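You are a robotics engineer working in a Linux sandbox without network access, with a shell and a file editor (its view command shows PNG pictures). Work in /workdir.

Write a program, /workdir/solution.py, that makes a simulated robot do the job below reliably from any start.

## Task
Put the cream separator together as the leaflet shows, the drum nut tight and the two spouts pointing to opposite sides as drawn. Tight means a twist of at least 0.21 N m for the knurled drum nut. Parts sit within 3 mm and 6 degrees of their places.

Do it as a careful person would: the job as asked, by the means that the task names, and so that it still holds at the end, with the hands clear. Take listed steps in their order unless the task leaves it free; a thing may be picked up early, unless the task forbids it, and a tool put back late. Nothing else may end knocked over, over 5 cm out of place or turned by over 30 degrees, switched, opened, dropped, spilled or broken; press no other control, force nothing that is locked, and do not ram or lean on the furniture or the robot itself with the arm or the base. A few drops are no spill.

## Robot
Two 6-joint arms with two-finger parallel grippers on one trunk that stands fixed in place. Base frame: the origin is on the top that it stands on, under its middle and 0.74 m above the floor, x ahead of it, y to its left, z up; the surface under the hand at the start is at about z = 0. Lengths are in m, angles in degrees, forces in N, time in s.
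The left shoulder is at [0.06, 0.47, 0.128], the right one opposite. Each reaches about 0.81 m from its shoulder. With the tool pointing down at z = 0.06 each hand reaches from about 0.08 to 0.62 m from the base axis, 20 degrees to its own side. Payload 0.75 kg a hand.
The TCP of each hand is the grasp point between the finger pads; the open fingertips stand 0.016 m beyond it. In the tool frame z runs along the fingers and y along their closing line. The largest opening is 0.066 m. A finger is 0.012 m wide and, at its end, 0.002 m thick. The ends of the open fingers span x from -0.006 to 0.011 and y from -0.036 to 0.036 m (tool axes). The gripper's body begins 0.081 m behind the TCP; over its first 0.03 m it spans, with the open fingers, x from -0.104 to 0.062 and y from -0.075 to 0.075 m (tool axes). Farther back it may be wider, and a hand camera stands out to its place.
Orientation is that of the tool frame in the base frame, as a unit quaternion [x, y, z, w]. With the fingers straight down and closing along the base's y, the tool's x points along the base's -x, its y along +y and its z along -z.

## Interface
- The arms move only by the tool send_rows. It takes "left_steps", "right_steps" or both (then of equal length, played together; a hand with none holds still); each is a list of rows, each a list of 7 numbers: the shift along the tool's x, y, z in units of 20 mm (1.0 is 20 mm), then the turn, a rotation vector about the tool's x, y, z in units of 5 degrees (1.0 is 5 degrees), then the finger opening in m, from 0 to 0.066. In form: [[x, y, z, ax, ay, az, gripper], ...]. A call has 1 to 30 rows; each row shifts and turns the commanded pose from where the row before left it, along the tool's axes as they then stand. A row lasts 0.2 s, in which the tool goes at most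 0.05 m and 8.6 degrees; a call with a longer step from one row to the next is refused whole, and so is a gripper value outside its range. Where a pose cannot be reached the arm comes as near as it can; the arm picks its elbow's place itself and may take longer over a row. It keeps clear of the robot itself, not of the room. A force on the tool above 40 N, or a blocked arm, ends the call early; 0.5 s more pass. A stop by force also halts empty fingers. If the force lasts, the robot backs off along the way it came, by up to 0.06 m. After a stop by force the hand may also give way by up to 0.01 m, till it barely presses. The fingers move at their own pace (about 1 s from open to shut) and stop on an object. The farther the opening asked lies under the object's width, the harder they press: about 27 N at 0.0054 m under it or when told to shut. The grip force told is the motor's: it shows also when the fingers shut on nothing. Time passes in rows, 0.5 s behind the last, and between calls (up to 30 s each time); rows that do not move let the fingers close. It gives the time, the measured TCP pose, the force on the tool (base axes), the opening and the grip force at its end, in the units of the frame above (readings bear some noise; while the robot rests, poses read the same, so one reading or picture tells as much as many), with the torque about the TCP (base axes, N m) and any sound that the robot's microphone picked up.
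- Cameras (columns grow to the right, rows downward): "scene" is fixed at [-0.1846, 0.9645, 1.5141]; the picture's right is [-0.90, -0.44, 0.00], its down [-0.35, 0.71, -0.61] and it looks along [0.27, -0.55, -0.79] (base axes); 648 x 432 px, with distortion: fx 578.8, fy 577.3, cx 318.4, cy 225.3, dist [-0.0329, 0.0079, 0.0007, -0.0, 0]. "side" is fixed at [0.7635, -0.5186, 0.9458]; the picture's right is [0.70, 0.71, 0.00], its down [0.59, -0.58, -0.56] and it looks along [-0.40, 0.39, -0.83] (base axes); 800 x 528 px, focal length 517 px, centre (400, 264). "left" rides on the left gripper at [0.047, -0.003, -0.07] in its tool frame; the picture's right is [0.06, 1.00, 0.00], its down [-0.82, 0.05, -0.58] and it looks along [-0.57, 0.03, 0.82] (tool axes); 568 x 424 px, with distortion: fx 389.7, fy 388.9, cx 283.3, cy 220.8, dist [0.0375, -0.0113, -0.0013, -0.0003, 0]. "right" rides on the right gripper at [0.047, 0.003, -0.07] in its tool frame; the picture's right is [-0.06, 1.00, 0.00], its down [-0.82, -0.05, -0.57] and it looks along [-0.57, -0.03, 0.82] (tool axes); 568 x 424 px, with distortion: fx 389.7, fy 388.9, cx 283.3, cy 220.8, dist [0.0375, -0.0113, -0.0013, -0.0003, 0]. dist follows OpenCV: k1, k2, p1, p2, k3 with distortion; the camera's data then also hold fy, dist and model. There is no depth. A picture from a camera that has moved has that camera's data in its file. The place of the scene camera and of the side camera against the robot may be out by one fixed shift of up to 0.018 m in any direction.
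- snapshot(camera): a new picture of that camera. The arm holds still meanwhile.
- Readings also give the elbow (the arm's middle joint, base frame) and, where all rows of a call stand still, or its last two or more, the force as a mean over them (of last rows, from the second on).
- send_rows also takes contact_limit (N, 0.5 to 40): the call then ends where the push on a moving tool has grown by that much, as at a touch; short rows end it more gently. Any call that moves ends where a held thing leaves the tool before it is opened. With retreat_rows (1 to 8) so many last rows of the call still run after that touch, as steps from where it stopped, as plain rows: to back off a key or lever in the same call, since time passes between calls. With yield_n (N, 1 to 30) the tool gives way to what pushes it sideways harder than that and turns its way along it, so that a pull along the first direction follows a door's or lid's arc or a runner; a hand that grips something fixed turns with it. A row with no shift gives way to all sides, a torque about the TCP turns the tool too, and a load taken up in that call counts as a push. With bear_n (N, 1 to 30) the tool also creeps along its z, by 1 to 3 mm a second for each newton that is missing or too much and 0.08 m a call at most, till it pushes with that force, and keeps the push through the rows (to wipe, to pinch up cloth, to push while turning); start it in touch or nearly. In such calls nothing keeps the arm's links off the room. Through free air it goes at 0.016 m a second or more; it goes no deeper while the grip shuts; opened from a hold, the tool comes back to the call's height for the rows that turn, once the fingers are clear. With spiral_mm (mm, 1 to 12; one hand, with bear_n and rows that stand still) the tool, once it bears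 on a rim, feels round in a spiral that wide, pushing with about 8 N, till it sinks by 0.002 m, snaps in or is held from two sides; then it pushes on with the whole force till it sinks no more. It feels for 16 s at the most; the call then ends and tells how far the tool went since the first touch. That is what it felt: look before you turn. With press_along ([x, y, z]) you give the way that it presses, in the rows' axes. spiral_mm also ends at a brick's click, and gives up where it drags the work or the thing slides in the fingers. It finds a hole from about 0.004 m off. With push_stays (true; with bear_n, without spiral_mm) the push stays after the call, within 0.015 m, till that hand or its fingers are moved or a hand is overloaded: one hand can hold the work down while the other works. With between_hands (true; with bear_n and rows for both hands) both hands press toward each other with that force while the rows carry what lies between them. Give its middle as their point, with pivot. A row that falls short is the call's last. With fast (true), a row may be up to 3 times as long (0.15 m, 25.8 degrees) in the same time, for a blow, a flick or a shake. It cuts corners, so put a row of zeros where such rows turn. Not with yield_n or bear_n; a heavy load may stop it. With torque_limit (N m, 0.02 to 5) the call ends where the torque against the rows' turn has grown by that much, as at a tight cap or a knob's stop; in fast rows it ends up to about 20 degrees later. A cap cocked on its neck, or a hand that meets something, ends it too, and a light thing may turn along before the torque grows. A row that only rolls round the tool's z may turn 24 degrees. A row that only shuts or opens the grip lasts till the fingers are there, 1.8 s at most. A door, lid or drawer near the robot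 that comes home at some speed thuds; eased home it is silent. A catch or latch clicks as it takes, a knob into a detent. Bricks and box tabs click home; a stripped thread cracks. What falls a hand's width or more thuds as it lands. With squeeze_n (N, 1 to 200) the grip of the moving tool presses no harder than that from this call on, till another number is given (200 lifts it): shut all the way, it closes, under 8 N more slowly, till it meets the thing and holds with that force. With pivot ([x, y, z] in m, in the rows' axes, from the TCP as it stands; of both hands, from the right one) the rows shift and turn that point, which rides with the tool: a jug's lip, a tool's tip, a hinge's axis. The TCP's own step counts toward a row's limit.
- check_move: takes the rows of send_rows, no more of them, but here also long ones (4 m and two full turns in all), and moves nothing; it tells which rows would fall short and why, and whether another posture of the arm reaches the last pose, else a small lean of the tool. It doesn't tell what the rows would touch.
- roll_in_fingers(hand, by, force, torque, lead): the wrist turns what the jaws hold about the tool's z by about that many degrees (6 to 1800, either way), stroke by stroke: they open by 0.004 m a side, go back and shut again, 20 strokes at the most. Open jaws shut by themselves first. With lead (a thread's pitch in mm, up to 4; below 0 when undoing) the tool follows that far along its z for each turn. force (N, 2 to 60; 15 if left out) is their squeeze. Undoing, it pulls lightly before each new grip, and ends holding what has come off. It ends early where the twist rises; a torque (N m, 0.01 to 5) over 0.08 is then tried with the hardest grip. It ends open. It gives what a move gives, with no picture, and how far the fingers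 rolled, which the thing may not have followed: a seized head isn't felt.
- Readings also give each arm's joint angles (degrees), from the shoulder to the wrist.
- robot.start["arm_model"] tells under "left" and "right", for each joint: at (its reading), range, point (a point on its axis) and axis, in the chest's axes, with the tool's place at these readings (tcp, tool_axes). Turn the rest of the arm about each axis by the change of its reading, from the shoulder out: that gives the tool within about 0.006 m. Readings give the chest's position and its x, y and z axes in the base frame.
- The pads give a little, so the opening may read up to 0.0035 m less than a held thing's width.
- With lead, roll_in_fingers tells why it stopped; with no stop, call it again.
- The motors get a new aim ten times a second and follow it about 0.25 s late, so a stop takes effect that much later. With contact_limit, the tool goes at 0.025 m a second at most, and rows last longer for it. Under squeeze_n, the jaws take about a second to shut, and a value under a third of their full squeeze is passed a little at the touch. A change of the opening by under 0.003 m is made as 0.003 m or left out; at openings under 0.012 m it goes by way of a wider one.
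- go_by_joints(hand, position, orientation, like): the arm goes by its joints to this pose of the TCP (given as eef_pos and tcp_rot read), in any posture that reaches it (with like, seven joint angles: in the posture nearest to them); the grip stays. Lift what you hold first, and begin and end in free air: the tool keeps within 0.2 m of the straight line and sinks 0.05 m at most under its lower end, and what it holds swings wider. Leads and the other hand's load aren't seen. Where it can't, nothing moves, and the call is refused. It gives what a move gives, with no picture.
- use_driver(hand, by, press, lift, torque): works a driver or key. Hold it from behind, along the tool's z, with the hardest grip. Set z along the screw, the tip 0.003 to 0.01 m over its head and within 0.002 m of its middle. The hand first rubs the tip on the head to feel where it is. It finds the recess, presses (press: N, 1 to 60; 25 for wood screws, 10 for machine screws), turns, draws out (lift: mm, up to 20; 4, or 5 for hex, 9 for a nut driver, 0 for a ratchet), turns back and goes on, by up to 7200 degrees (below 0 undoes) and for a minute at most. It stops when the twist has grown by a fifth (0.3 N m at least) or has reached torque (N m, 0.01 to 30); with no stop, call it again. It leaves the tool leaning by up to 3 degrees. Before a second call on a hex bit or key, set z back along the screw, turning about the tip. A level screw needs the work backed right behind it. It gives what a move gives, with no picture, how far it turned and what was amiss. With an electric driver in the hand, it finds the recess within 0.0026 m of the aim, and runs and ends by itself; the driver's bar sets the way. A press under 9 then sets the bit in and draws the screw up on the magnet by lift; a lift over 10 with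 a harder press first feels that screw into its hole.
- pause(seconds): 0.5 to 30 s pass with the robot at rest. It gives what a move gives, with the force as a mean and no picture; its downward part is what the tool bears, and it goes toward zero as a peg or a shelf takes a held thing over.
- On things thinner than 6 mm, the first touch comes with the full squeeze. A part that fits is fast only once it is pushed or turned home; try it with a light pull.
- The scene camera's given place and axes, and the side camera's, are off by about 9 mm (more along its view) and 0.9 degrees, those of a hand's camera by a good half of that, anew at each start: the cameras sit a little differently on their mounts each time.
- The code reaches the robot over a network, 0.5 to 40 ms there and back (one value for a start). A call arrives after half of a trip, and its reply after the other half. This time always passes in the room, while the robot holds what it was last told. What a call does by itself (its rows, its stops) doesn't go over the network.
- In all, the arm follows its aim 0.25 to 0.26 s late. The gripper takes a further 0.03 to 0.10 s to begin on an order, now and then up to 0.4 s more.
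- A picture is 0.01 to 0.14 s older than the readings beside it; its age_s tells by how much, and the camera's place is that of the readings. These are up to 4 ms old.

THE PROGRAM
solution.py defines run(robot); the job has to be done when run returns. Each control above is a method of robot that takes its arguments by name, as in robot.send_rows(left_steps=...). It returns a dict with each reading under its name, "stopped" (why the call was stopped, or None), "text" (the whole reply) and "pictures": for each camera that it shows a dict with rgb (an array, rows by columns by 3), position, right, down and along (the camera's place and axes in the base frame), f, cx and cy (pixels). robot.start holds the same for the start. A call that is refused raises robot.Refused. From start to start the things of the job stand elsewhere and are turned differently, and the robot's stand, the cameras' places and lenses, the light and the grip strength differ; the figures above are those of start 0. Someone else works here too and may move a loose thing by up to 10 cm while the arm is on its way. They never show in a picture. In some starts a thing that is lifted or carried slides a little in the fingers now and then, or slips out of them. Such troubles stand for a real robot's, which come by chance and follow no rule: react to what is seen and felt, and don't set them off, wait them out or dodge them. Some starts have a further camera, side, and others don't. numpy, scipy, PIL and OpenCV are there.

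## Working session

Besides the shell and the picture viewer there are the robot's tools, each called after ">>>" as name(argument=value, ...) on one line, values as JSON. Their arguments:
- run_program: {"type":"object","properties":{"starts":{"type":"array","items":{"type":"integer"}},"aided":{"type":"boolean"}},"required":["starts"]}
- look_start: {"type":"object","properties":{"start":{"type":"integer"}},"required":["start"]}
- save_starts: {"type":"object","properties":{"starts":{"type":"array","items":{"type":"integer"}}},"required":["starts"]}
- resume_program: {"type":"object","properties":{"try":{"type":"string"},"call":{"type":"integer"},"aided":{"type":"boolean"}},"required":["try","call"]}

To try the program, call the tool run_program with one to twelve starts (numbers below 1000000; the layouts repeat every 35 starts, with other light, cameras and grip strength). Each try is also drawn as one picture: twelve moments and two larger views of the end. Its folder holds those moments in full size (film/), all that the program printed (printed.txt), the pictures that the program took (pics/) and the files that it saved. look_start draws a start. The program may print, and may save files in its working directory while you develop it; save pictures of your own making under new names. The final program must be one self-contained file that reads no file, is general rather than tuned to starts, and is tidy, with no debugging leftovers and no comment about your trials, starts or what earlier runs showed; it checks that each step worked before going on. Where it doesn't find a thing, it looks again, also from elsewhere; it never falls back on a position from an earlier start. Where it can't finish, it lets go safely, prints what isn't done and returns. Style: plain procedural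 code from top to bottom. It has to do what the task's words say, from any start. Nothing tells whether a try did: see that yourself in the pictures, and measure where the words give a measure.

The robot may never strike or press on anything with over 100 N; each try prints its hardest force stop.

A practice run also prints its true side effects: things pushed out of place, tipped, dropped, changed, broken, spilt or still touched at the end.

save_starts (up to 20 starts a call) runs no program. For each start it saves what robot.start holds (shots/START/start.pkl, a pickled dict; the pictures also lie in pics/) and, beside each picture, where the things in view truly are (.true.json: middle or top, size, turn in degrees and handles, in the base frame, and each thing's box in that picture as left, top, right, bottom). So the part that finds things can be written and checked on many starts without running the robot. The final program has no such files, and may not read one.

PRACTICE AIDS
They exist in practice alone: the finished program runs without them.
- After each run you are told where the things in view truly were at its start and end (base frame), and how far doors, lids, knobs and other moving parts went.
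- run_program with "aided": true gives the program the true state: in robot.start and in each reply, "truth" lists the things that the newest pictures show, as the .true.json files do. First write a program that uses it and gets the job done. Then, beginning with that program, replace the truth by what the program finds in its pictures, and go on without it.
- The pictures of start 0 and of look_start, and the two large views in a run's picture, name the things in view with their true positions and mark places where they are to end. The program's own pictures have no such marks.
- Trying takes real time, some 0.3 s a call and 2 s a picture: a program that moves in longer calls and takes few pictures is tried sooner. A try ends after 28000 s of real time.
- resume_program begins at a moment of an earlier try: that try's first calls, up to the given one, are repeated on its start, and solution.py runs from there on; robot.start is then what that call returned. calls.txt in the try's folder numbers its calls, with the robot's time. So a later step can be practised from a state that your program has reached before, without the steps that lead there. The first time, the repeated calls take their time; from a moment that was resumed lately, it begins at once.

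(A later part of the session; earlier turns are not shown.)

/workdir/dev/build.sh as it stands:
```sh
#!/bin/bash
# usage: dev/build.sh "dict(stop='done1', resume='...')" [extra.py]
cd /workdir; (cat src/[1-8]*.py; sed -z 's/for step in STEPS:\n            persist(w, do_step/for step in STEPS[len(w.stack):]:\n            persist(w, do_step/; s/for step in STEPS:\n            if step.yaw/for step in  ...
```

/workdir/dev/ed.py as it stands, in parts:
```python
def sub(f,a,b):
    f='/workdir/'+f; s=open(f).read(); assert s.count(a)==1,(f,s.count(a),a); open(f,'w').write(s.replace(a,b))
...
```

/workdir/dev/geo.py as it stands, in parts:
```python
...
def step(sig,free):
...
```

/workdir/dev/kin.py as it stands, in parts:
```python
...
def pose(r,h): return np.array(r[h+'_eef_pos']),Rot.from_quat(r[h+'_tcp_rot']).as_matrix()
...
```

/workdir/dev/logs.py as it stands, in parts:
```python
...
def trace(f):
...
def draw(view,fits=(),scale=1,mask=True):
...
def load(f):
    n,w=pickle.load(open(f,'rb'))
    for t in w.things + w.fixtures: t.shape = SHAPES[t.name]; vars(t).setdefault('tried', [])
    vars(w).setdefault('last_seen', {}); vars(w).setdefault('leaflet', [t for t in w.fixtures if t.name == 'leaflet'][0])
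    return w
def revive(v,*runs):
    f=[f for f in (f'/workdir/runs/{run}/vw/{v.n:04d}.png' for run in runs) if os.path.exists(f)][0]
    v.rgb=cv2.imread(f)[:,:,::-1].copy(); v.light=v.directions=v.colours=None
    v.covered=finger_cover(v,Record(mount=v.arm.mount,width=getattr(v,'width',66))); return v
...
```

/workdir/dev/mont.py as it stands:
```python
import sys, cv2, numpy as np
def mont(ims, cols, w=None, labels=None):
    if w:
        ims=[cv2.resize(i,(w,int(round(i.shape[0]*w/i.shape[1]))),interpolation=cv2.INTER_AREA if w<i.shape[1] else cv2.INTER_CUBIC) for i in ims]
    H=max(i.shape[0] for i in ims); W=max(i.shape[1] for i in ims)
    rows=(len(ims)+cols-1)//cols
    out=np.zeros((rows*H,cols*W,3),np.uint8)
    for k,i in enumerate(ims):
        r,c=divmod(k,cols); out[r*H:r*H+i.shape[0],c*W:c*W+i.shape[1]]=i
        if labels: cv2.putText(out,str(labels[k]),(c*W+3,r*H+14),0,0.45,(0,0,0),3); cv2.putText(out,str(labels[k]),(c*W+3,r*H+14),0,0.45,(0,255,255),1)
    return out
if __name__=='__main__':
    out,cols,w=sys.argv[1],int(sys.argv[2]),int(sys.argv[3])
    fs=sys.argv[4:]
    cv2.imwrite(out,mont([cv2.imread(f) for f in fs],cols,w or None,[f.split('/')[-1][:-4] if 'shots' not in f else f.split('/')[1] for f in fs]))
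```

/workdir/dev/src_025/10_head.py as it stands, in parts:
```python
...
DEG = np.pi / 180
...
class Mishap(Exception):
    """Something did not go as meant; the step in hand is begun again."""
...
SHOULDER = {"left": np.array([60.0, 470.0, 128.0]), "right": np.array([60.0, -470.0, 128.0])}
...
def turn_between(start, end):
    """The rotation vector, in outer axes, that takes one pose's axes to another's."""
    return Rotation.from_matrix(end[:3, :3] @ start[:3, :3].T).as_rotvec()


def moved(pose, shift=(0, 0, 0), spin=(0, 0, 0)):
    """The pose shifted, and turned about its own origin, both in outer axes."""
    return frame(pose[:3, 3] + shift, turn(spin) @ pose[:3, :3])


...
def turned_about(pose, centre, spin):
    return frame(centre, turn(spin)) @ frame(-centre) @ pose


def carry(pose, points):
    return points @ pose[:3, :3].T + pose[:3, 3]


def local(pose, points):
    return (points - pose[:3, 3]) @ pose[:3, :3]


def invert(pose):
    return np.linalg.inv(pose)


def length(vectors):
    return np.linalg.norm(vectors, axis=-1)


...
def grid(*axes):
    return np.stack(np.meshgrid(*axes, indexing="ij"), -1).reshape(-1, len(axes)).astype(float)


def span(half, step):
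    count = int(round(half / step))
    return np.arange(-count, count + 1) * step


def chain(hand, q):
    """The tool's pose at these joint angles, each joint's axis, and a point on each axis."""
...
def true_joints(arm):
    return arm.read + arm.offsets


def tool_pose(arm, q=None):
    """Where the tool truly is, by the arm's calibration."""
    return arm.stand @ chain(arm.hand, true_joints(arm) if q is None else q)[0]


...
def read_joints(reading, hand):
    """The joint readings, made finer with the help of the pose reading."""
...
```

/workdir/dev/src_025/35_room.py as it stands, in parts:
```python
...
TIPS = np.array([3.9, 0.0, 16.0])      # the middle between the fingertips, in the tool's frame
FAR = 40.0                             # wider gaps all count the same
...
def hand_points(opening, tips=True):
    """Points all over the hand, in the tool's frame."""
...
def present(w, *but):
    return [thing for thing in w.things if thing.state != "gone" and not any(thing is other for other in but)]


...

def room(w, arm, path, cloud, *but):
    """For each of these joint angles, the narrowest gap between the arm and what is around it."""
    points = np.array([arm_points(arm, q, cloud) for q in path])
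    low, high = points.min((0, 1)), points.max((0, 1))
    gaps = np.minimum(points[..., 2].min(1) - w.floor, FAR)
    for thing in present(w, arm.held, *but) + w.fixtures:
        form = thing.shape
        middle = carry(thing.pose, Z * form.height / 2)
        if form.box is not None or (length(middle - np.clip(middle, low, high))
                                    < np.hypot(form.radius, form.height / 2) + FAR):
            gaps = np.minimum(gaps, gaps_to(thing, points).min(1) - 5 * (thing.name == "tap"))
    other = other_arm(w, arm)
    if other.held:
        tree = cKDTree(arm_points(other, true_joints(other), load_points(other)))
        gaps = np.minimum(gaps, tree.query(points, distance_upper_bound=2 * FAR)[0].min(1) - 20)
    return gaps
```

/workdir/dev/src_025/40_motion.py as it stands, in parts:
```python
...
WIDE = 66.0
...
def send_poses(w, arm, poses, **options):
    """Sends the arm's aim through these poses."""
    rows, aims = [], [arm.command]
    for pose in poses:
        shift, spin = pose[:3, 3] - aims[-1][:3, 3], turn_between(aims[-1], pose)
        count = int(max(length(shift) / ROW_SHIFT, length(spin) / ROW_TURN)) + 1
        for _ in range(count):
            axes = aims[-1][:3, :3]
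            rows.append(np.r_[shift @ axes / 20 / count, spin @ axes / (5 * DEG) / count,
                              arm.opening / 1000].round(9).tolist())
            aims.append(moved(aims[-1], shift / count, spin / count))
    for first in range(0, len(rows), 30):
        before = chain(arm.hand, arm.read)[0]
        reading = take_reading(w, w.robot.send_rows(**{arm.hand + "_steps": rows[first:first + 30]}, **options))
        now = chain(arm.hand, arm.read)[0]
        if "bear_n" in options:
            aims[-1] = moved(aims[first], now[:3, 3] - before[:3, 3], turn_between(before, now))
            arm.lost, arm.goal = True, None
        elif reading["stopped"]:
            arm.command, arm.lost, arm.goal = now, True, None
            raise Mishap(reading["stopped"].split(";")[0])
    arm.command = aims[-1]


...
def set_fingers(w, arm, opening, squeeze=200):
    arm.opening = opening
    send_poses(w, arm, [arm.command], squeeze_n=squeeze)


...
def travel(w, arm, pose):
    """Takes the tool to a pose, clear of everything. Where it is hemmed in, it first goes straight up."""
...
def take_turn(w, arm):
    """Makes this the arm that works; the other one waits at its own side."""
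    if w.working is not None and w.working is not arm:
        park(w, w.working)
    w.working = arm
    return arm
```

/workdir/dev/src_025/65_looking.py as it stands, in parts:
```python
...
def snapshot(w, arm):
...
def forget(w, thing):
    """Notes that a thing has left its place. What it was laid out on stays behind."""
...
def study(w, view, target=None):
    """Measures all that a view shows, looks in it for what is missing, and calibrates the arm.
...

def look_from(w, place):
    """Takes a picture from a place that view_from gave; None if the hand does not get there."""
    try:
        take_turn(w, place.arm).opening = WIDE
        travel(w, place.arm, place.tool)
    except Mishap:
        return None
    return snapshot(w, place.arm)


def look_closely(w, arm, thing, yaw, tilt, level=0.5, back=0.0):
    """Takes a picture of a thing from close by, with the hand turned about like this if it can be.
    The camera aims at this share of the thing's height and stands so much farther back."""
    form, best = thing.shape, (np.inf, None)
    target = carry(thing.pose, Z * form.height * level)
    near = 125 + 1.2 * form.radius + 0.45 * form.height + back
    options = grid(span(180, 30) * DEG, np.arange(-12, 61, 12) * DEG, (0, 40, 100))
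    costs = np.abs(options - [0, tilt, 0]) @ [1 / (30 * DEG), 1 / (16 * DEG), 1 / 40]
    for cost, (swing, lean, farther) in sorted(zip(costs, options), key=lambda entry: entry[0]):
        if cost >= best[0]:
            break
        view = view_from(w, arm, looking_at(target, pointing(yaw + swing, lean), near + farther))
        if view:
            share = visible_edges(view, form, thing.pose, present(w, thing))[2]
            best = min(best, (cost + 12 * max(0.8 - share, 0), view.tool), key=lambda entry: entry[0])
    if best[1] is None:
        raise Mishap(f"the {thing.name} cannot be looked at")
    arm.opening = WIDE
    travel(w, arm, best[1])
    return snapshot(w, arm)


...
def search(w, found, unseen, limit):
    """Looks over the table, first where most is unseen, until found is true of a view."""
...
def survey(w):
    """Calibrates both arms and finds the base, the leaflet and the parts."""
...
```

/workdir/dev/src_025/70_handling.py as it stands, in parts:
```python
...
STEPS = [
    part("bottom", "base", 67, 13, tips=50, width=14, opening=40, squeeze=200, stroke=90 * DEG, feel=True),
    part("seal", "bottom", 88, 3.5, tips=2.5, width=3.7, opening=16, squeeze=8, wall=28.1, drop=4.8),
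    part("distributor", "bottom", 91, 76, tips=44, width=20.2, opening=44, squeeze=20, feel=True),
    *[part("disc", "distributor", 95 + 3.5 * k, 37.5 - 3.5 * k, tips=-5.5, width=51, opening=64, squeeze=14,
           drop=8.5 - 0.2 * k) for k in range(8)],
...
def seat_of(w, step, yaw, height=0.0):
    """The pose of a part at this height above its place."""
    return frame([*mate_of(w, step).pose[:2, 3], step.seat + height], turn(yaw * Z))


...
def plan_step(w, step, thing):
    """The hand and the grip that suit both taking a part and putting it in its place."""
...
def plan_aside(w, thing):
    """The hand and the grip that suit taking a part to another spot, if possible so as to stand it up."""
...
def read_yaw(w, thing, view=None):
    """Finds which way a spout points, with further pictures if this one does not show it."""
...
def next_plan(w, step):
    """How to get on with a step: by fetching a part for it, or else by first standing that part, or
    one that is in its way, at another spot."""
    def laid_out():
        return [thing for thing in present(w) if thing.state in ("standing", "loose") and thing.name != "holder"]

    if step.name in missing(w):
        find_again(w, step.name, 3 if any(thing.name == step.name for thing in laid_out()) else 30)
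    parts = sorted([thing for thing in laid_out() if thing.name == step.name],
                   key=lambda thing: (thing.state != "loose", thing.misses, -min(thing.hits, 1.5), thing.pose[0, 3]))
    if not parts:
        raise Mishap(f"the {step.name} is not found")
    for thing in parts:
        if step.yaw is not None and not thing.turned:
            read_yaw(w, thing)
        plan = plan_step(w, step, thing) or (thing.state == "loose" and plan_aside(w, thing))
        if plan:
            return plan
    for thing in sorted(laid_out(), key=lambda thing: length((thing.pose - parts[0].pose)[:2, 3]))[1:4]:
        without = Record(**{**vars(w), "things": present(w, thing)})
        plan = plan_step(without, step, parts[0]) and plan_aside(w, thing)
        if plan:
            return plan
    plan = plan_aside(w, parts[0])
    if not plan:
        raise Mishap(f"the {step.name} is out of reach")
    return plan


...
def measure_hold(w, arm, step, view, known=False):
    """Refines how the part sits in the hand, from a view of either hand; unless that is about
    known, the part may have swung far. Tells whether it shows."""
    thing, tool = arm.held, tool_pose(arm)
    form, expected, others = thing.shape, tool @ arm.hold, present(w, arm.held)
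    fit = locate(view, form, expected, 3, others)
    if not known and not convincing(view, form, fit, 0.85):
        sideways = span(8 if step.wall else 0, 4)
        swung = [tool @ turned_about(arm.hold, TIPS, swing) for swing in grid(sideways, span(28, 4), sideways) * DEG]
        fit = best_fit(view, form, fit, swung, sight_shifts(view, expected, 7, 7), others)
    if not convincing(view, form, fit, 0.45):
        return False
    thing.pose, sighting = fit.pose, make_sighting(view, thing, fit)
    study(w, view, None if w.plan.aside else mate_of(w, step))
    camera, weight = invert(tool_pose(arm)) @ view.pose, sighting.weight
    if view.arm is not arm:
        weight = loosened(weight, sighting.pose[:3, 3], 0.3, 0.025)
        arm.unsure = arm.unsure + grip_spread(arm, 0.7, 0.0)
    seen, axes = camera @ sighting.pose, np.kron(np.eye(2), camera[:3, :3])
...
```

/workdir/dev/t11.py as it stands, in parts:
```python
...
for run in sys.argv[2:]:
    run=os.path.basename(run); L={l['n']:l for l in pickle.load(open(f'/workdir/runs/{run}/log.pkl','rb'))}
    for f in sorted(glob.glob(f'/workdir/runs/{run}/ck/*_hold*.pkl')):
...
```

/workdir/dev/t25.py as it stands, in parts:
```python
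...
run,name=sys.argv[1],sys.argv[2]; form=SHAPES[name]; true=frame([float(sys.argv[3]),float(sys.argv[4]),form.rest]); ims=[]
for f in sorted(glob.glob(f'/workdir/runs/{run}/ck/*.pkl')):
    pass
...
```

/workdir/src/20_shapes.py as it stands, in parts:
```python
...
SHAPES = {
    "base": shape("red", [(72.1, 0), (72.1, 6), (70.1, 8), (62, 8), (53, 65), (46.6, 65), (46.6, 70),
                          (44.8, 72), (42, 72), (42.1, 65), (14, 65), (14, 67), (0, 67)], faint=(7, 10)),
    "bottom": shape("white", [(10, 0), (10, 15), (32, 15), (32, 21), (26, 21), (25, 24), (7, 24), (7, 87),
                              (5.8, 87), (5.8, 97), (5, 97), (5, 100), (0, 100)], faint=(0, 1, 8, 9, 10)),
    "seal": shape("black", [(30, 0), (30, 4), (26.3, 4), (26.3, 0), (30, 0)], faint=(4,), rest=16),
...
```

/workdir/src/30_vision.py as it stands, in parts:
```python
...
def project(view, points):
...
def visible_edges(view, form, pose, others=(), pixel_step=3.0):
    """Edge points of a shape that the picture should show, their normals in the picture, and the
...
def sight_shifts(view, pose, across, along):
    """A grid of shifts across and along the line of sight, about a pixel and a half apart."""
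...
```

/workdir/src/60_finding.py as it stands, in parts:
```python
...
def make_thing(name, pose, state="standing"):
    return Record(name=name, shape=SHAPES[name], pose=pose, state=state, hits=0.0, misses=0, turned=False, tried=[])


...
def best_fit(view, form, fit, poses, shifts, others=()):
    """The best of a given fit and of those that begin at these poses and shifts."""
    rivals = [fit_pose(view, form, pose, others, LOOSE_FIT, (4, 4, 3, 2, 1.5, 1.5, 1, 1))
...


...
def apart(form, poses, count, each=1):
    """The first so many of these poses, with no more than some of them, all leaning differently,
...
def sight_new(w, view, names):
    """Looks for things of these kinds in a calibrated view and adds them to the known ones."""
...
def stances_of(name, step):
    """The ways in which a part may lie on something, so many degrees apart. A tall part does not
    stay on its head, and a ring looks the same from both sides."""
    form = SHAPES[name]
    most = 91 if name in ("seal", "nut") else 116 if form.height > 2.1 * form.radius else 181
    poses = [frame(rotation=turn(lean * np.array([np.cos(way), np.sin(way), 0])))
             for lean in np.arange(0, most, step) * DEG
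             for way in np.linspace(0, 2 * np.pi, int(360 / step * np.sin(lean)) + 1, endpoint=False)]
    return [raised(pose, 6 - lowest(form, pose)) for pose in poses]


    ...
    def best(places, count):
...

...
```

View /workdir/dev/v/a.png

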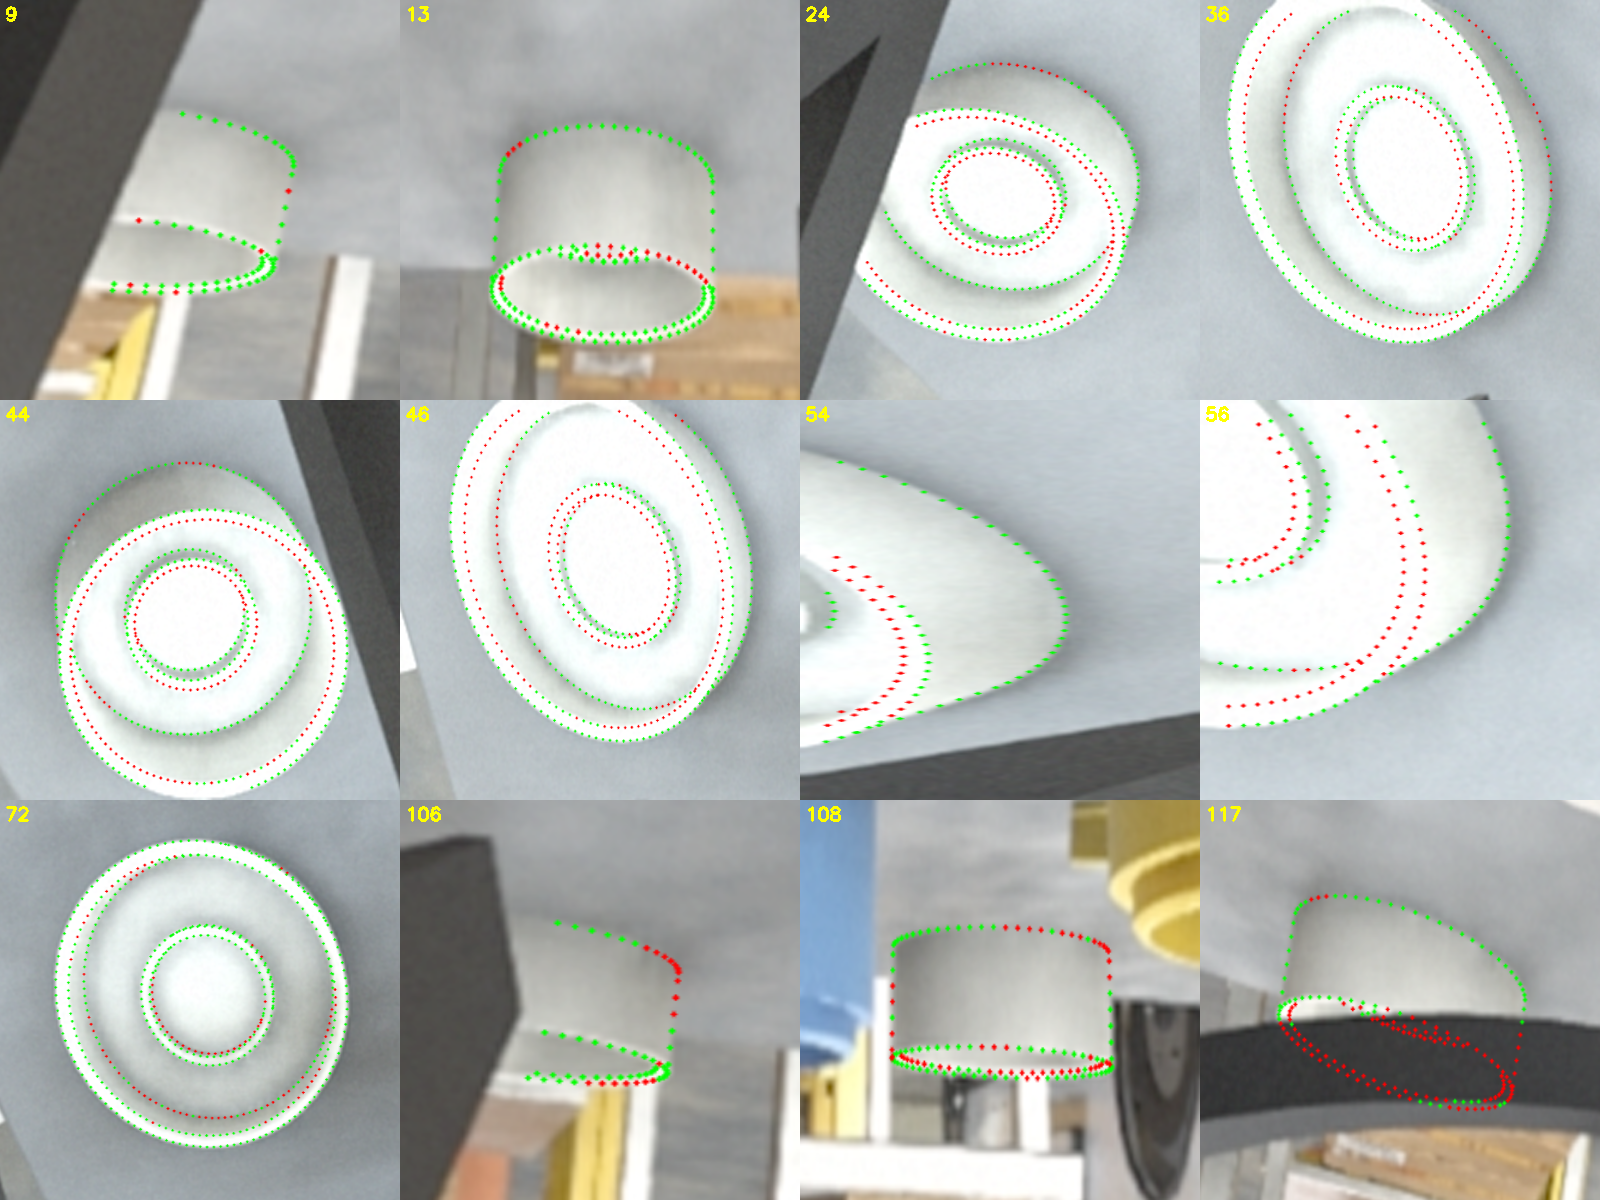

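```bash
cd /workdir; python - <<'E'
import sys; sys.path.insert(0,'/workdir/dev')
from ed import *
sub('src/60_finding.py','''    """The ways in which a part may lie on something, so many degrees apart. A tall part does not
    stay on its head, and a ring looks the same from both sides."""
    form = SHAPES[name]
    most = 91 if name in ("seal", "nut") else 116 if form.height > 2.1 * form.radius else 181
''','''    """The ways in which a part may lie on something, so many degrees apart. A tall part does not
    stay on its head, nor can a dish be taken so, and a ring looks the same from both sides."""
    form = SHAPES[name]
    never_on_head = form.height > 2.1 * form.radius or name in ("chamber", "bowl")
    most = 91 if name in ("seal", "nut") else 116 if never_on_head else 181
''')
sub('src/70_handling.py','''    if not plan:
        raise Mishap(f"the {step.name} is out of reach")
''','''    if not plan:
        forget(w, parts[0])
        raise Mishap(f"the {step.name} is out of reach")
''')
sub('src/40_motion.py','''        if "bear_n" in options:
            aims[-1] = moved(aims[first], now[:3, 3] - before[:3, 3], turn_between(before, now))
            arm.lost, arm.goal = True, None
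        elif reading["stopped"]:
            arm.command, arm.lost, arm.goal = now, True, None
            raise Mishap(reading["stopped"].split(";")[0])
''','''        if "bear_n" in options:
            aims[-1] = moved(aims[first], now[:3, 3] - before[:3, 3], turn_between(before, now))
            arm.lost, arm.goal = True, None
        elif reading["stopped"] or (len(rows) > 1 and "out of reach" in reading["text"]):
            arm.command, arm.lost, arm.goal = now, True, None
            raise Mishap((reading["stopped"] or "the arm fell short").split(";")[0])
''')
E
W=200 dev/nt.sh 025_start73 | grep -A28 "PLAN cream" | head -70; (python dev/t26.py > /tmp/q.txt 2>&1 &)
```

```text
515 903 PLAN cream spout standing [384. -217. 0.] lean 0 ('right', '', 'tilt', 35, 'place', 75, 'cost', 4.7)
517 909 yaw cream spout True 92.3 -> 91.74
526 928 held NOT SEEN left
528 932 held NOT SEEN right
530 938 held NOT SEEN left
531 942 MISHAP the cream spout is not seen in the hand
534 946 held NOT SEEN left
536 950 held right q 0.4 share 0.2 change [17.0 5.5 -8.7] [-7.0 26.0 2.6] fit-hold [-0.0 -0.1 0.0] lean [12.8 22.9] w 5.3
538 955 held NOT SEEN right
540 960 held NOT SEEN left
541 965 MISHAP the cream spout is not seen in the hand
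544 969 held NOT SEEN left
546 973 held NOT SEEN right
548 978 held NOT SEEN left
549 982 MISHAP the cream spout is not seen in the hand
552 986 held NOT SEEN left
554 990 held NOT SEEN right
556 995 held NOT SEEN left
557 999 MISHAP the cream spout is not seen in the hand
560 1010 held NOT SEEN left
562 1018 held NOT SEEN right
564 1027 held NOT SEEN left
568 1040 PUT DOWN cream spout gone [420. -150. 0.] lean 0
570 1045 FALLEN? cream spout 570 0
574 1052 yaw cream spout True 0.0 -> -67.79
574 1052 PLAN cream spout standing [416. -145. 0.] lean 0 ('right', '', 'tilt', 35, 'place', 35, 'cost', 3.6)
576 1056 yaw cream spout True -67.7 -> -66.85
584 1070 held left q 0.9 share 1.0 change [-8. 7.8 -5.2] [-8.3 -4.4 5.9] fit-hold [0.0 -0.0 -0.0] lean [2.5 -10.5] w 5.3
586 1075 held right q 0.8 share 0.2 change [-0.1 -0.6 0.4] [-0.6 -0.5 -1.1] fit-hold [0.0 0.1 -0.1] lean [2.3 -10.8] w 5.3
588 1077 held right q 0.7 share 0.2 change [-0.0 -0.0 0.0] [-0.0 -0.0 -0.0] fit-hold [-0.0 -0.0 0.0] lean [-0.0 0.3] w 5.3
591 1083 state lower 9.3 [-0.1 -0.1 0.8] yaw -89.5 lean [-0.0 0.0] F [8.2, 12.1, 2.9]
592 1084 state lower 2.3 [-0.2 -0.2 0.6] yaw -89.5 lean [-0.1 -0.1] F [7.8, 11.5, 4.0]
596 1089 SEAT cream spout 0.8 125 [-0.9 -1.0 125.8] lean [-0.1 -0.1] mate [-0.5 -0.6]
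596 1089 yaw cream spout True -89.6 -> -89.46
596 1089 PLAN chamber standing [340. -339. 0.] lean 0 ('right', '', 'tilt', 28, 'place', 25, 'cost', 4.1)
608 1114 held left q 0.6 share 1.0 change [0.0 -0.5 -0.7] [0.2 -0.3 -0.4] fit-hold [-0.4 0.5 0.4] lean [-0.6 0.2] w 3.2
610 1118 held right q 0.8 share 0.3 change [0.0 0.3 -0.1] [0.1 0.0 -0.1] fit-hold [-0.0 -0.0 0.0] lean [-0.6 0.5] w 3.2
614 1126 state lower 8.0 [0.8 0.3 2.4] yaw -19.7 lean [-0.1 -0.0] F [7.7, 12.3, 3.9]
615 1127 state lower 3.9 [0.2 0.2 0.8] yaw -19.8 lean [-0.2 -0.1] F [5.8, 8.3, 2.1]
619 1132 SEAT chamber 0.6 171 [-0.5 -1.1 171.4] lean [0.2 0.] mate [-0.8 -1.0]
619 1132 PLAN float standing [263. -3. 0.] lean 0 ('left', '', 'tilt', 21, 'place', -52, 'cost', 2.9)
630 1153 slow way 16 1.73
632 1158 held left q 0.6 share 0.6 change [-0.9 -0.0 -0.9] [-0.3 -0.7 0.1] fit-hold [-0.1 0.1 0.3] lean [-1. 0.6] w 15.0
636 1166 state lower 7.7 [0.1 0.8 3.5] yaw 8.2 lean [-0.1 -0.1] F [8.2, -10.0, 3.9]
637 1168 state lower 5.1 [0.5 0.6 0.6] yaw 8.2 lean [-0.3 0.1] F [6.5, -10.1, 3.4]
641 1172 SEAT float 0.8 183 [-0.2 -0.4 183.5] lean [-0.0 0.1] mate [-0.2 -1.0]
641 1172 PLAN bowl standing [574. -408. 0.] lean 0 ('right', '', 'tilt', 35, 'place', 25, 'cost', 4.3)
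657 1207 held left q 0.7 share 1.0 change [-1.0 1.6 -1.9] [-1.7 -0.1 0.7] fit-hold [-0.4 0.6 -0.0] lean [0.7 -1.0] w 1.5
659 1212 held right q 0.9 share 0.1 change [0.0 -0.0 -0.7] [0. 0.0 -0.2] fit-hold [-0.3 -0.5 0.5] lean [0.7 -0.9] w 1.5
662 1217 state lower 5.6 [-0.3 -0.3 3.6] yaw 10.3 lean [0.0 0.3] F [8.8, 11.0, 4.6]
663 1218 state lower 5.2 [0.1 0.3 0.1] yaw 10.3 lean [-0.0 0.2] F [8.6, 11.1, 4.5]
667 1224 SEAT bowl 0.8 203 [0.4 -0.6 202.9] lean [0.0 -0.0] mate [-0.1 -0.8]
667 1224 PLAN tap standing [230. -283. 0.] lean 0 ('right', '', 'tilt', 49, 'place', 55, 'cost', 6.6)
675 1241 slow way 25 5.98
```

```bash
cd /workdir; cat > dev/t34.py <<'E'
import sys; sys.path.insert(0,'/workdir/dev')
from logs import *
run='025_start73'; ims=[]
w=load([f for f in sorted(glob.glob(f'/workdir/runs/{run}/ck/*.pkl')) if int(os.path.basename(f)[:4])>=531][0]); arm=w.arms['right']; form=arm.held.shape
L={l['n']:l for l in pickle.load(open(f'/workdir/runs/{run}/log.pkl','rb'))}
for n in (526,528,530):
    view=[v for v in w.views if getattr(v,'n',0)==n][0]; revive(view,run); arm.read=read_joints(L[n]['r'],'right')
    tool=tool_pose(arm); expected=tool@arm.hold; others=present(w,arm.held)
    t=time.time(); swung=[tool@turned_about(arm.hold,TIPS,s) for s in grid(span(20,5),span(45,5),span(20,5))*DEG]
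    fit=best_fit(view,form,None,swung,sight_shifts(view,expected,10,10),others)
    h=invert(tool)@fit.pose
    print(n,view.arm.hand,round(time.time()-t,1),'q',fit.quality,'swing',np.cross(arm.hold[:3,2],h[:3,2])/DEG,'tips in part',local(h,TIPS),local(arm.hold,TIPS))
    ims.append(draw(view,[(fit.pixels,''),(project(view,visible_edges(view,form,expected)[0]),'',(0,0,255))],1))
cv2.imwrite('/workdir/dev/v/a.png',np.hstack(ims))
E
python dev/t34.py
```

```text
Traceback (most recent call last):
  File "/workdir/dev/t34.py", line 7, in <module>
    view=[v for v in w.views if getattr(v,'n',0)==n][0]; revive(view,run); arm.read=read_joints(L[n]['r'],'right')
                                                                                    ~~~~~~~~~~~^^^^^^^^^^^^^^^^^^^
  File "<string>", line 176, in read_joints
KeyError: 'right_joint angles'
```

View /workdir/dev/v/a.png

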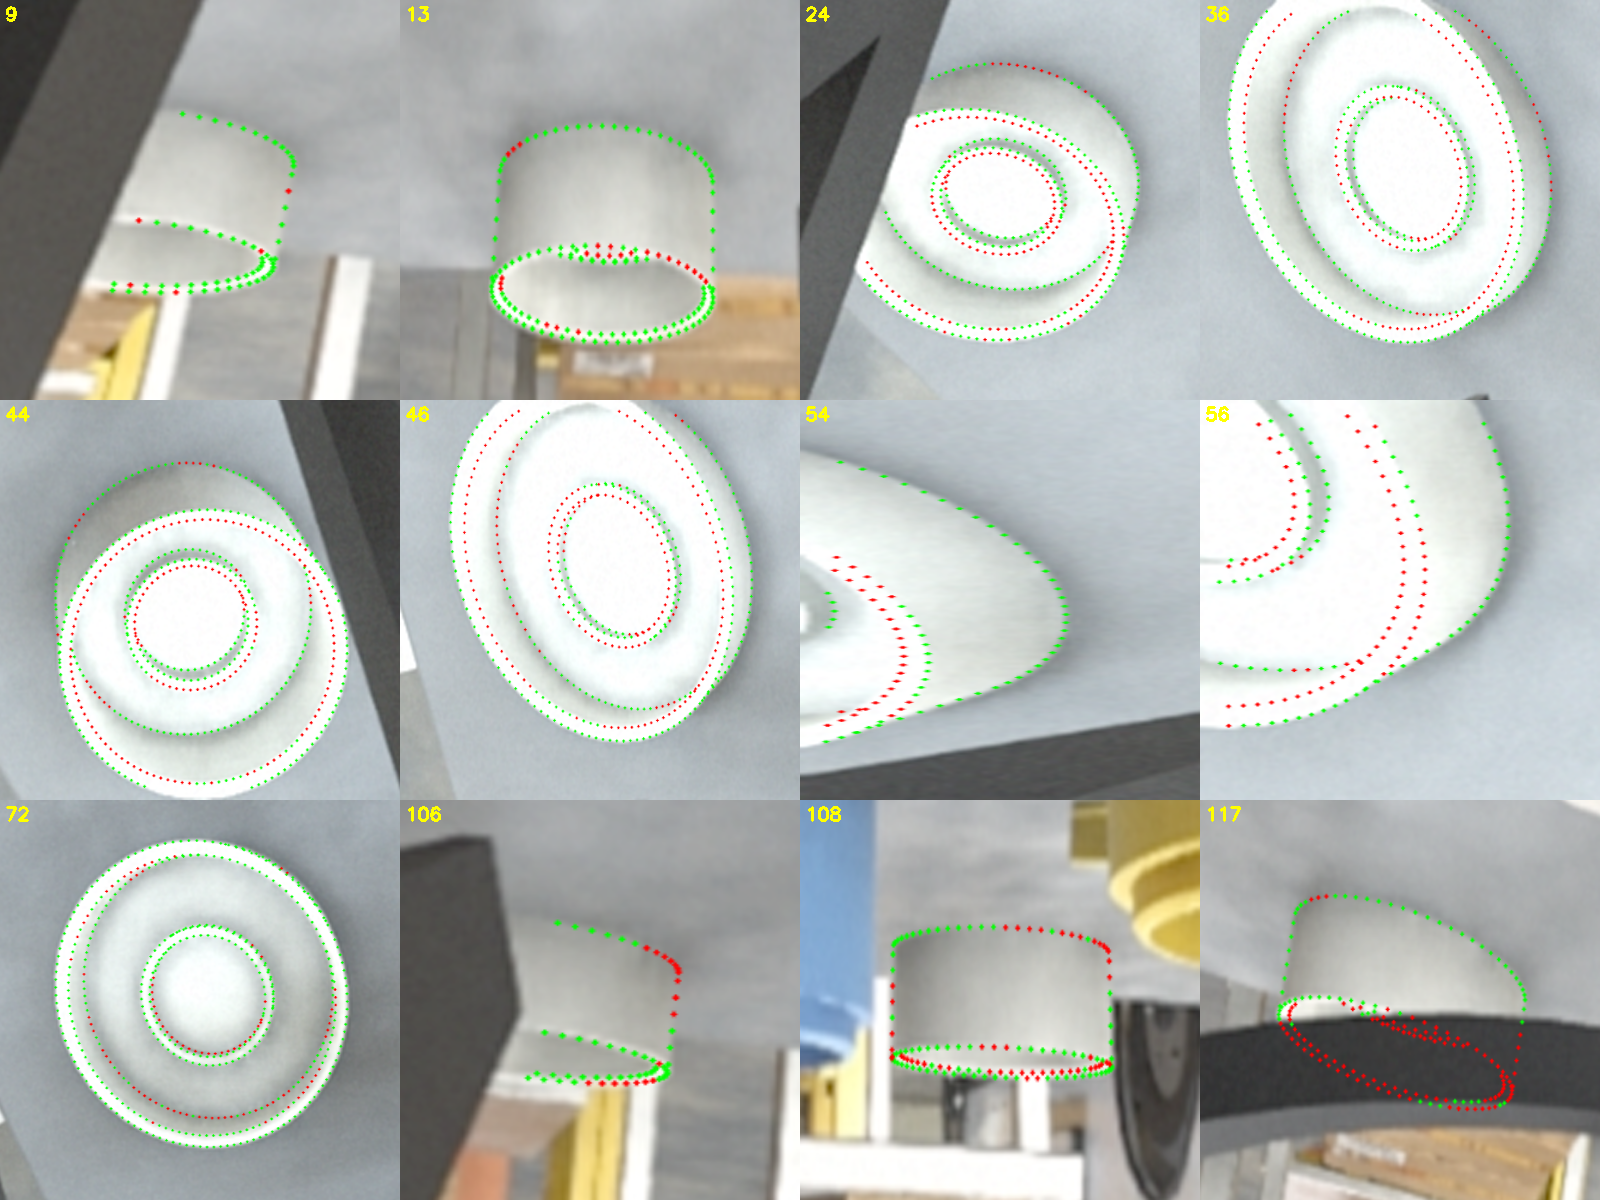

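```bash
cd /workdir; sed -i "s/read_joints(L\[n\]\['r'\],'right')/read_joints(L[n-1]['r'],'right')/" dev/t34.py; python dev/t34.py
```

```text
526 left 11.1 q 0.6339522546419099 swing [ 16.97   3.21 -11.86] tips in part [-14.19 -44.54  44.73] [-16.44 -44.47  43.75]
528 right 30.4 q 0.7868852459016393 swing [-5.13 33.59  3.67] tips in part [  2.9  -46.72  37.27] [-16.44 -44.47  43.75]
530 left 7.2 q 0.6423841059602649 swing [ 17.31   3.33 -12.1 ] tips in part [-13.53 -44.93  44.83] [-16.44 -44.47  43.75]
```

View /workdir/dev/v/a.png

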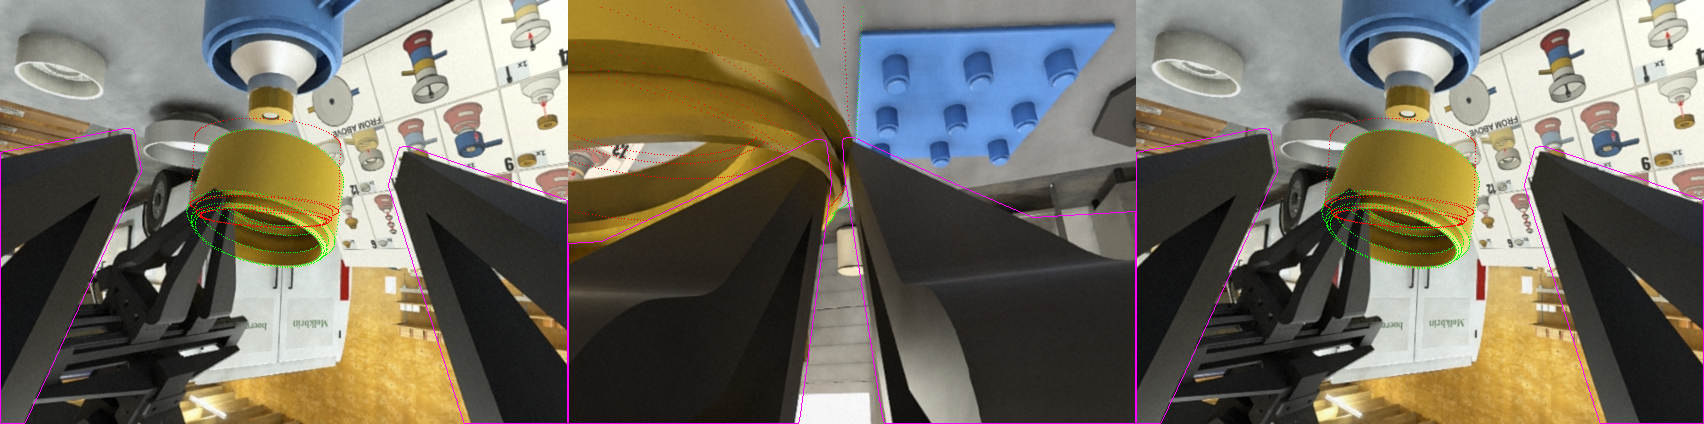

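```bash
cd /workdir; python - <<'E'
import sys; sys.path.insert(0,'/workdir/dev')
from ed import *
sub('src/70_handling.py','''        sideways = span(8 if step.wall else 0, 4)
        swung = [tool @ turned_about(arm.hold, TIPS, swing) for swing in grid(sideways, span(28, 4), sideways) * DEG]
        fit = best_fit(view, form, fit, swung, sight_shifts(view, expected, 7, 7), others)
''','''        swings = grid(span(28, 4), span(24 if step.wall else 0, 4)) @ [Y, np.cross(Y, arm.hold[:3, 2])] * DEG
        swung = [tool @ turned_about(arm.hold, TIPS, swing) for swing in swings]
        fit = best_fit(view, form, fit, swung, sight_shifts(view, expected, 7, 7), others)
''')
sub('src/35_room.py','''def room(w, arm, path, cloud, *but):''','''def foot_gap(arm, q, cloud):
    """How far the hand is from the space around the arm's foot that the robot, going by its
    readings, does not let it enter."""
    points = carry(chain(arm.hand, q - arm.offsets)[0], cloud) - SHOULDER[arm.hand] * [1, 1, 0]
    return max(np.maximum(length(points[:, :2]) - 119, points[:, 2] - 85).min(), 0)


def room(w, arm, path, cloud, *but):''')
sub('src/35_room.py','''    gaps = np.minimum(points[..., 2].min(1) - w.floor, FAR)
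''','''    gaps = np.minimum(points[..., 2].min(1) - w.floor, FAR)
    gaps = np.minimum(gaps, [foot_gap(arm, q, cloud) if q[2] > 125 * DEG else FAR for q in path])
''')
sub('src/65_looking.py','''def look_from(w, place):
    """Takes a picture from a place that view_from gave; None if the hand does not get there."""
    try:
        take_turn(w, place.arm).opening = WIDE
        travel(w, place.arm, place.tool)
    except Mishap:
        return None
    return snapshot(w, place.arm)
''','''def picture_from(w, arm, pose):
    """Takes a picture with the open hand at this pose. It opens on the way if there is room for that."""
    if room(w, arm, [true_joints(arm)], hand_points(WIDE))[0] > 5:
        arm.opening = WIDE
    travel(w, arm, pose)
    if arm.opening < WIDE:
        set_fingers(w, arm, WIDE)
    return snapshot(w, arm)


def look_from(w, place):
    """Takes a picture from a place that view_from gave; None if the hand does not get there."""
    try:
        return picture_from(w, take_turn(w, place.arm), place.tool)
    except Mishap:
        return None
''')
sub('src/65_looking.py','''    arm.opening = WIDE
    travel(w, arm, best[1])
    return snapshot(w, arm)
''','''    return picture_from(w, arm, best[1])
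''')
sub('src/70_handling.py','''        arm.opening = WIDE
        travel(w, arm, far)
        read_yaw(w, thing, study(w, snapshot(w, arm)))
''','''        read_yaw(w, thing, study(w, picture_from(w, arm, far)))
''')
E
cat > dev/t35.py <<'E'
import sys,re; sys.path.insert(0,'/workdir/dev')
from logs import *
for f in sorted(glob.glob('/workdir/runs/02[45]*')):
    ok=[];bad=[]
    for c in trace(f):
        if 'position' in c['args']: continue
        op=c['args'][c['h']+'_steps'][0][6]*1000; wd=c['r'][c['h']+'_gripper_width']*1000; pts=hand_points(max(op,wd),False)
        arm=Record(hand=c['h'],offsets=np.zeros(6))
        def fg(q):
            P=carry(chain(arm.hand,q)[0],pts)-SHOULDER[arm.hand]*[1,1,0]; return round(np.maximum(length(P[:,:2])-119,P[:,2]-85).min())
        m=re.search(r'out of reach.*?row (\d+)',c['r'].get('text',''))
        if m: bad.append((c['n'],round(wd),'aim',fg(c['aims'][int(m.group(1))-1]),'read',fg(c['q'])))
        elif c['q'][2]>125*DEG and c['aims'][-1] is not None: ok.append((fg(c['q']),fg(c['aims'][-1])))
    print(f[-11:],'ok (read,aim)',sorted(ok)[:5],'bad',bad[:8])
E
python dev/t35.py; cat /tmp/q.txt
```

```text
024_start53 ok (read,aim) [(41, 44), (47, 47), (47, 47), (50, 58), (51, 51)] bad []
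024_start54 ok (read,aim) [(35, 45), (37, 48), (40, 50), (40, 50), (41, 49)] bad [(180, 64, 'aim', 102, 'read', 104)]
024_start55 ok (read,aim) [(-7, -7), (-5, -6), (-5, -6), (8, 14), (9, 9)] bad []
024_start56 ok (read,aim) [(35, 37), (35, 37), (35, 37), (35, 37), (38, 40)] bad []
024_start57 ok (read,aim) [(8, 8), (8, 8), (8, 8), (9, 8), (15, 14)] bad []
024_start58 ok (read,aim) [(9, 8), (9, 8), (9, 8), (19, 20), (23, 23)] bad []
024_start59 ok (read,aim) [(66, 65), (79, 78), (79, 78), (79, 79), (80, 79)] bad []
024_start60 ok (read,aim) [(-9, -18), (-9, -15), (7, 6), (14, 3), (23, 16)] bad [(419, 22, 'aim', -14, 'read', -9), (426, 22, 'aim', -18, 'read', -9)]
024_start61 ok (read,aim) [(-7, -8), (-6, -8), (-6, -7), (-6, -6), (15, 13)] bad [(137, 66, 'aim', -7, 'read', -8)]
024_start62 ok (read,aim) [(13, 12), (13, 12), (13, 13), (14, 13), (14, 14)] bad []
024_start64 ok (read,aim) [(2, 2), (2, 2), (3, 2), (17, 23), (19, 18)] bad []
024_start65 ok (read,aim) [(2, 0), (2, 0), (2, 0), (15, 17), (22, 22)] bad []
025_start72 ok (read,aim) [(-6, -6), (-5, -5), (-4, -5), (-2, -6), (3, 1)] bad [(150, 66, 'aim', -6, 'read', -2)]
025_start73 ok (read,aim) [(10, 11), (14, 15), (16, 16), (19, 18), (20, 19)] bad []
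025_start74 ok (read,aim) [(5, 5), (5, 6), (5, 6), (20, 21), (20, 22)] bad []
025_start75 ok (read,aim) [(21, 21), (21, 21), (29, 30), (35, 38), (37, 43)] bad []
025_start76 ok (read,aim) [(24, 25), (24, 25), (24, 25), (25, 25), (28, 28)] bad []
025_start77 ok (read,aim) [(59, 58), (59, 58), (59, 59), (59, 59), (60, 60)] bad []
025_start78 ok (read,aim) [(7, 8), (9, 8), (9, 8), (11, 12), (12, 13)] bad []
025_start79 ok (read,aim) [(29, 30), (30, 29), (31, 31), (31, 31), (37, 41)] bad []
025_start80 ok (read,aim) [(45, 45), (47, 50), (64, 66), (65, 67), (65, 67)] bad []
025_start81 ok (read,aim) [(15, 19), (22, 23), (23, 23), (27, 27), (27, 29)] bad []
025_start82 ok (read,aim) [(19, 19), (24, 24), (26, 25), (26, 25), (26, 26)] bad []
025_start83 ok (read,aim) [(20, 21), (21, 22), (22, 21), (22, 22), (32, 33)] bad []
base         n  277 q [0.75 0.78 0.83 0.85] <.6: 0.00 col [0.7  0.73 0.8 ] <.55: 0.00 27:18 32:18 71:18 64:18
bottom       n  124 q [0.62 0.66 0.75 0.81] <.6: 0.00 col [0.96 0.98 1.  ] <.55: 0.00 37:20 37:18 60:60 32:18
seal         n  136 q [0.66 0.67 0.7  0.77] <.6: 0.00 col [0.64 0.74 0.89] <.55: 0.01 64:22 60:24 60:72 60:70
distributor  n  107 q [0.72 0.76 0.82 0.85] <.6: 0.00 col [1. 1. 1.] <.55: 0.00 80:16 40:16 45:11 80:18
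disc         n  680 q [0.71 0.78 0.88 0.95] <.6: 0.00 col [0.85 0.87 0.92] <.55: 0.00 78:18 57:16 57:18 71:18
top disc     n   85 q [0.71 0.73 0.8  0.84] <.6: 0.00 col [0.72 0.79 0.95] <.55: 0.00 71:16 78:16 81:16 80:16
hood         n   96 q [0.72 0.78 0.82 0.88] <.6: 0.00 col [0.89 0.95 1.  ] <.55: 0.00 51:33 58:18 52:18 39:18
nut          n  133 q [0.88 0.91 0.95 0.97] <.6: 0.00 col [0.71 0.99 1.  ] <.55: 0.00 78:38 37:24 27:20 53:22
skim spout   n   88 q [0.63 0.66 0.73 0.78] <.6: 0.01 col [0.98 0.99 1.  ] <.55: 0.00 71:48 60:24 32:44 60:66
cream spout  n  109 q [0.65 0.71 0.77 0.79] <.6: 0.00 col [0.99 1.   1.  ] <.55: 0.00 71:52 83:46 65:13 57:9
chamber      n   94 q [0.68 0.74 0.8  0.86] <.6: 0.00 col [1. 1. 1.] <.55: 0.00 32:24 80:46 71:44 71:24
float        n  142 q [0.64 0.67 0.77 0.81] <.6: 0.00 col [0.81 0.95 1.  ] <.55: 0.00 46:13 71:18 80:18 83:18
bowl         n  114 q [0.82 0.87 0.9  0.92] <.6: 0.00 col [1. 1. 1.] <.55: 0.00 80:56 80:54 80:40 80:46
tap          n  152 q [0.7  0.75 0.84 0.88] <.6: 0.01 col [0.68 0.75 0.84] <.55: 0.01 37:42 64:40 60:56 60:72
holder       n   62 q [0.64 0.74 0.8  0.84] <.6: 0.02 col [0.83 0.9  1.  ] <.55: 0.00 72:58 72:40 72:64 60:54
```

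```bash
cd /workdir; cat > dev/t36.py <<'E'
"""plans for all steps from each survey"""
import sys; sys.path.insert(0,'/workdir/dev')
from logs import *
from multiprocessing import Pool
def one(f):
    w=load(f); out=[]
    for step in STEPS:
        P=sorted([t for t in present(w) if t.name==step.name and t.state=='standing'],key=lambda t:t.pose[0,3])
        if not P: out.append(f'{step.name}:missing'); t=None
        for t in P:
            p=plan_step(w,step,t)
            if p: break
        if P and not p:
            a=plan_aside(w,P[0]); t=P[0]; out.append(f'{step.name}:NONE{t.pose[:2,3].round()}/{a and round(a.cost)}')
        elif P and p.cost>14: out.append(f'{step.name}:{p.cost:.0f}')
        if t: forget(w,t)
        t=make_thing(step.name,seat_of(w,step,step.yaw or 0),'seated'); w.things.append(t); w.stack.append(t)
    return f.split('/')[3],out
if __name__=='__main__':
    F=[f for p in sys.argv[1:] for f in sorted(glob.glob(f'/workdir/runs/{p}/ck/*survey.pkl'))]
    for r,o in Pool(2).imap(one,F): print(r,*o,flush=True)
E
time python dev/t36.py '02[2-5]*'
```

```text
022_start27 seal:15 nut:15 skim spout:19
022_start28 seal:15 skim spout:missing
022_start29 seal:15 skim spout:18
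022_start31 seal:16 distributor:missing skim spout:45
022_start32 seal:15 skim spout:18
022_start33 seal:15 skim spout:21 tap:NONE[365. -90.]/31
022_start34 seal:15 skim spout:18
022_start37 seal:16 skim spout:26
022_start38 seal:15 skim spout:45
022_start39 seal:15 skim spout:18
022_start40 seal:15 skim spout:18
023_start43 seal:15 skim spout:19
023_start44 seal:15 skim spout:19
023_start45 seal:16 skim spout:18
023_start46 seal:15 hood:missing skim spout:29
023_start47 seal:16 skim spout:17
023_start48 seal:15 skim spout:17
023_start49 seal:15 skim spout:19
023_start50 seal:15 skim spout:18
023_start51 seal:15 skim spout:19 float:NONE[ 637. -351.]/28
023_start52 seal:15 skim spout:44
023_start63 seal:15 skim spout:17
023_start71 seal:15 skim spout:18
024_start53 seal:15 skim spout:17
024_start54 seal:15 skim spout:28 tap:missing
024_start55 seal:17 skim spout:28
024_start56 seal:15 skim spout:19
024_start57 seal:16 skim spout:20
024_start58 seal:15 skim spout:18
024_start59 seal:15 skim spout:28 float:33
024_start60 seal:15 skim spout:29
024_start61 seal:17 skim spout:22
024_start62 seal:15 nut:15 skim spout:18
024_start64 seal:15 skim spout:18
024_start65 seal:15 skim spout:18
025_start72 seal:16 skim spout:27 tap:missing
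025_start73 seal:16 skim spout:44
025_start74 seal:15 skim spout:19
025_start75 seal:15 skim spout:18
025_start76 seal:16 skim spout:19
025_start77 seal:15 skim spout:17
025_start78 seal:15 skim spout:19
025_start79 seal:15 skim spout:19
025_start80 seal:16 skim spout:17
025_start81 seal:15 skim spout:30
025_start82 seal:16 skim spout:17
025_start83 seal:15 skim spout:17
real	3m28.990s
user	6m44.545s
sys	0m0.201s
```

```bash
cd /workdir; for r in runs/02[45]_*; do echo -n "${r:5}: "; grep MISHAP $r/notes.txt | cut -d' ' -f4- | cut -c1-45 | sort | uniq -c | awk '{$1=$1; printf "%s; ", $0}'; echo; done; cat > dev/t37.py <<'E'
import sys; sys.path.insert(0,'/workdir/dev')
from logs import *
run='025_start72'
w=load(glob.glob(f'/workdir/runs/{run}/ck/*survey.pkl')[0])
for view in w.views:
    revive(view,run); sight_new(w,view,['tap']); T=[t for t in present(w) if t.name=='tap']
    if T: print(view.n,T[0].pose[:3,3],T[0].hits,bool(plan_step(w,STEPS[-1],T[0])) if 0 else ''); w.things=[t for t in w.things if t is not T[0]]
E
python dev/t37.py
```

```text
024_start53: 1 DROPPED; 2 the chamber is not where it was; 1 the disc does not go in; 
024_start54: 4 a place is out of reach; 2 stopped in row 1 (left hand): the force on th; 1 stopped in row 28 (left hand): the held thing; 1 the disc cannot be taken the right way; 4 the disc is not in the fingers; 2 the disc is not where it was; 
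024_start55: 1 DROPPED; 1 the cream spout is not where it was; 1 the disc does not go in; 
024_start56: 1 DROPPED; 
024_start57: 1 DROPPED; 
024_start58: 1 DROPPED; 1 the bowl does not go in; 1 the bowl does not sit in its place; 1 the disc does not go in; 1 there is no clear way; 
024_start59: 1 DROPPED; 2 the hood is not found; 
024_start60: 1 DROPPED; 2 the fingers came down on the chamber; 
024_start61: 1 stopped in row 8 (left hand): the held thing; 1 the disc does not sit in its place; 
024_start62: 2 DROPPED; 1 the bottom is not where it was; 1 the disc does not go in; 
024_start64: 
024_start65: 
025_start72: 4 a place is out of reach; 2 the disc does not go in; 5 the disc does not sit in its place; 4 the disc is not in the fingers; 4 the disc is not where it was; 1 the fingers came down on the disc; 
025_start73: 4 the cream spout is not seen in the hand; 1 the skim spout is not in the fingers; 
025_start74: 
025_start75: 1 the distributor is not where it was; 
025_start76: 1 the disc does not go in; 
025_start77: 1 the skim spout is not in the fingers; 
025_start78: 
025_start79: 
025_start80: 15 the chamber is out of reach; 
025_start81: 1 stopped in row 6 (right hand): the held thing; 
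025_start82: 1 stopped in row 4 (right hand): the force on t; 2 the cream spout is not where it was; 
025_start83: 1 a place is out of reach; 5 the disc does not go in; 
```

```bash
cd /workdir; dev/build.sh "dict(limit=15500)"; (timeout 500 python dev/fake.py 18 > /tmp/f18.txt 2>&1 &) ; timeout 500 python dev/fake.py 25 > /tmp/f25.txt 2>&1; sleep 15; tail -n 5 /tmp/f18.txt /tmp/f25.txt
```

```text
==> /tmp/f18.txt <==
The cream separator is put together.
calls 474 t 802.5 cpu 115 steps 20
18 closest (0.0, 443)

==> /tmp/f25.txt <==
The cream separator is put together.
calls 484 t 791.3 cpu 110 steps 20
25 closest (0.0, 451)
```

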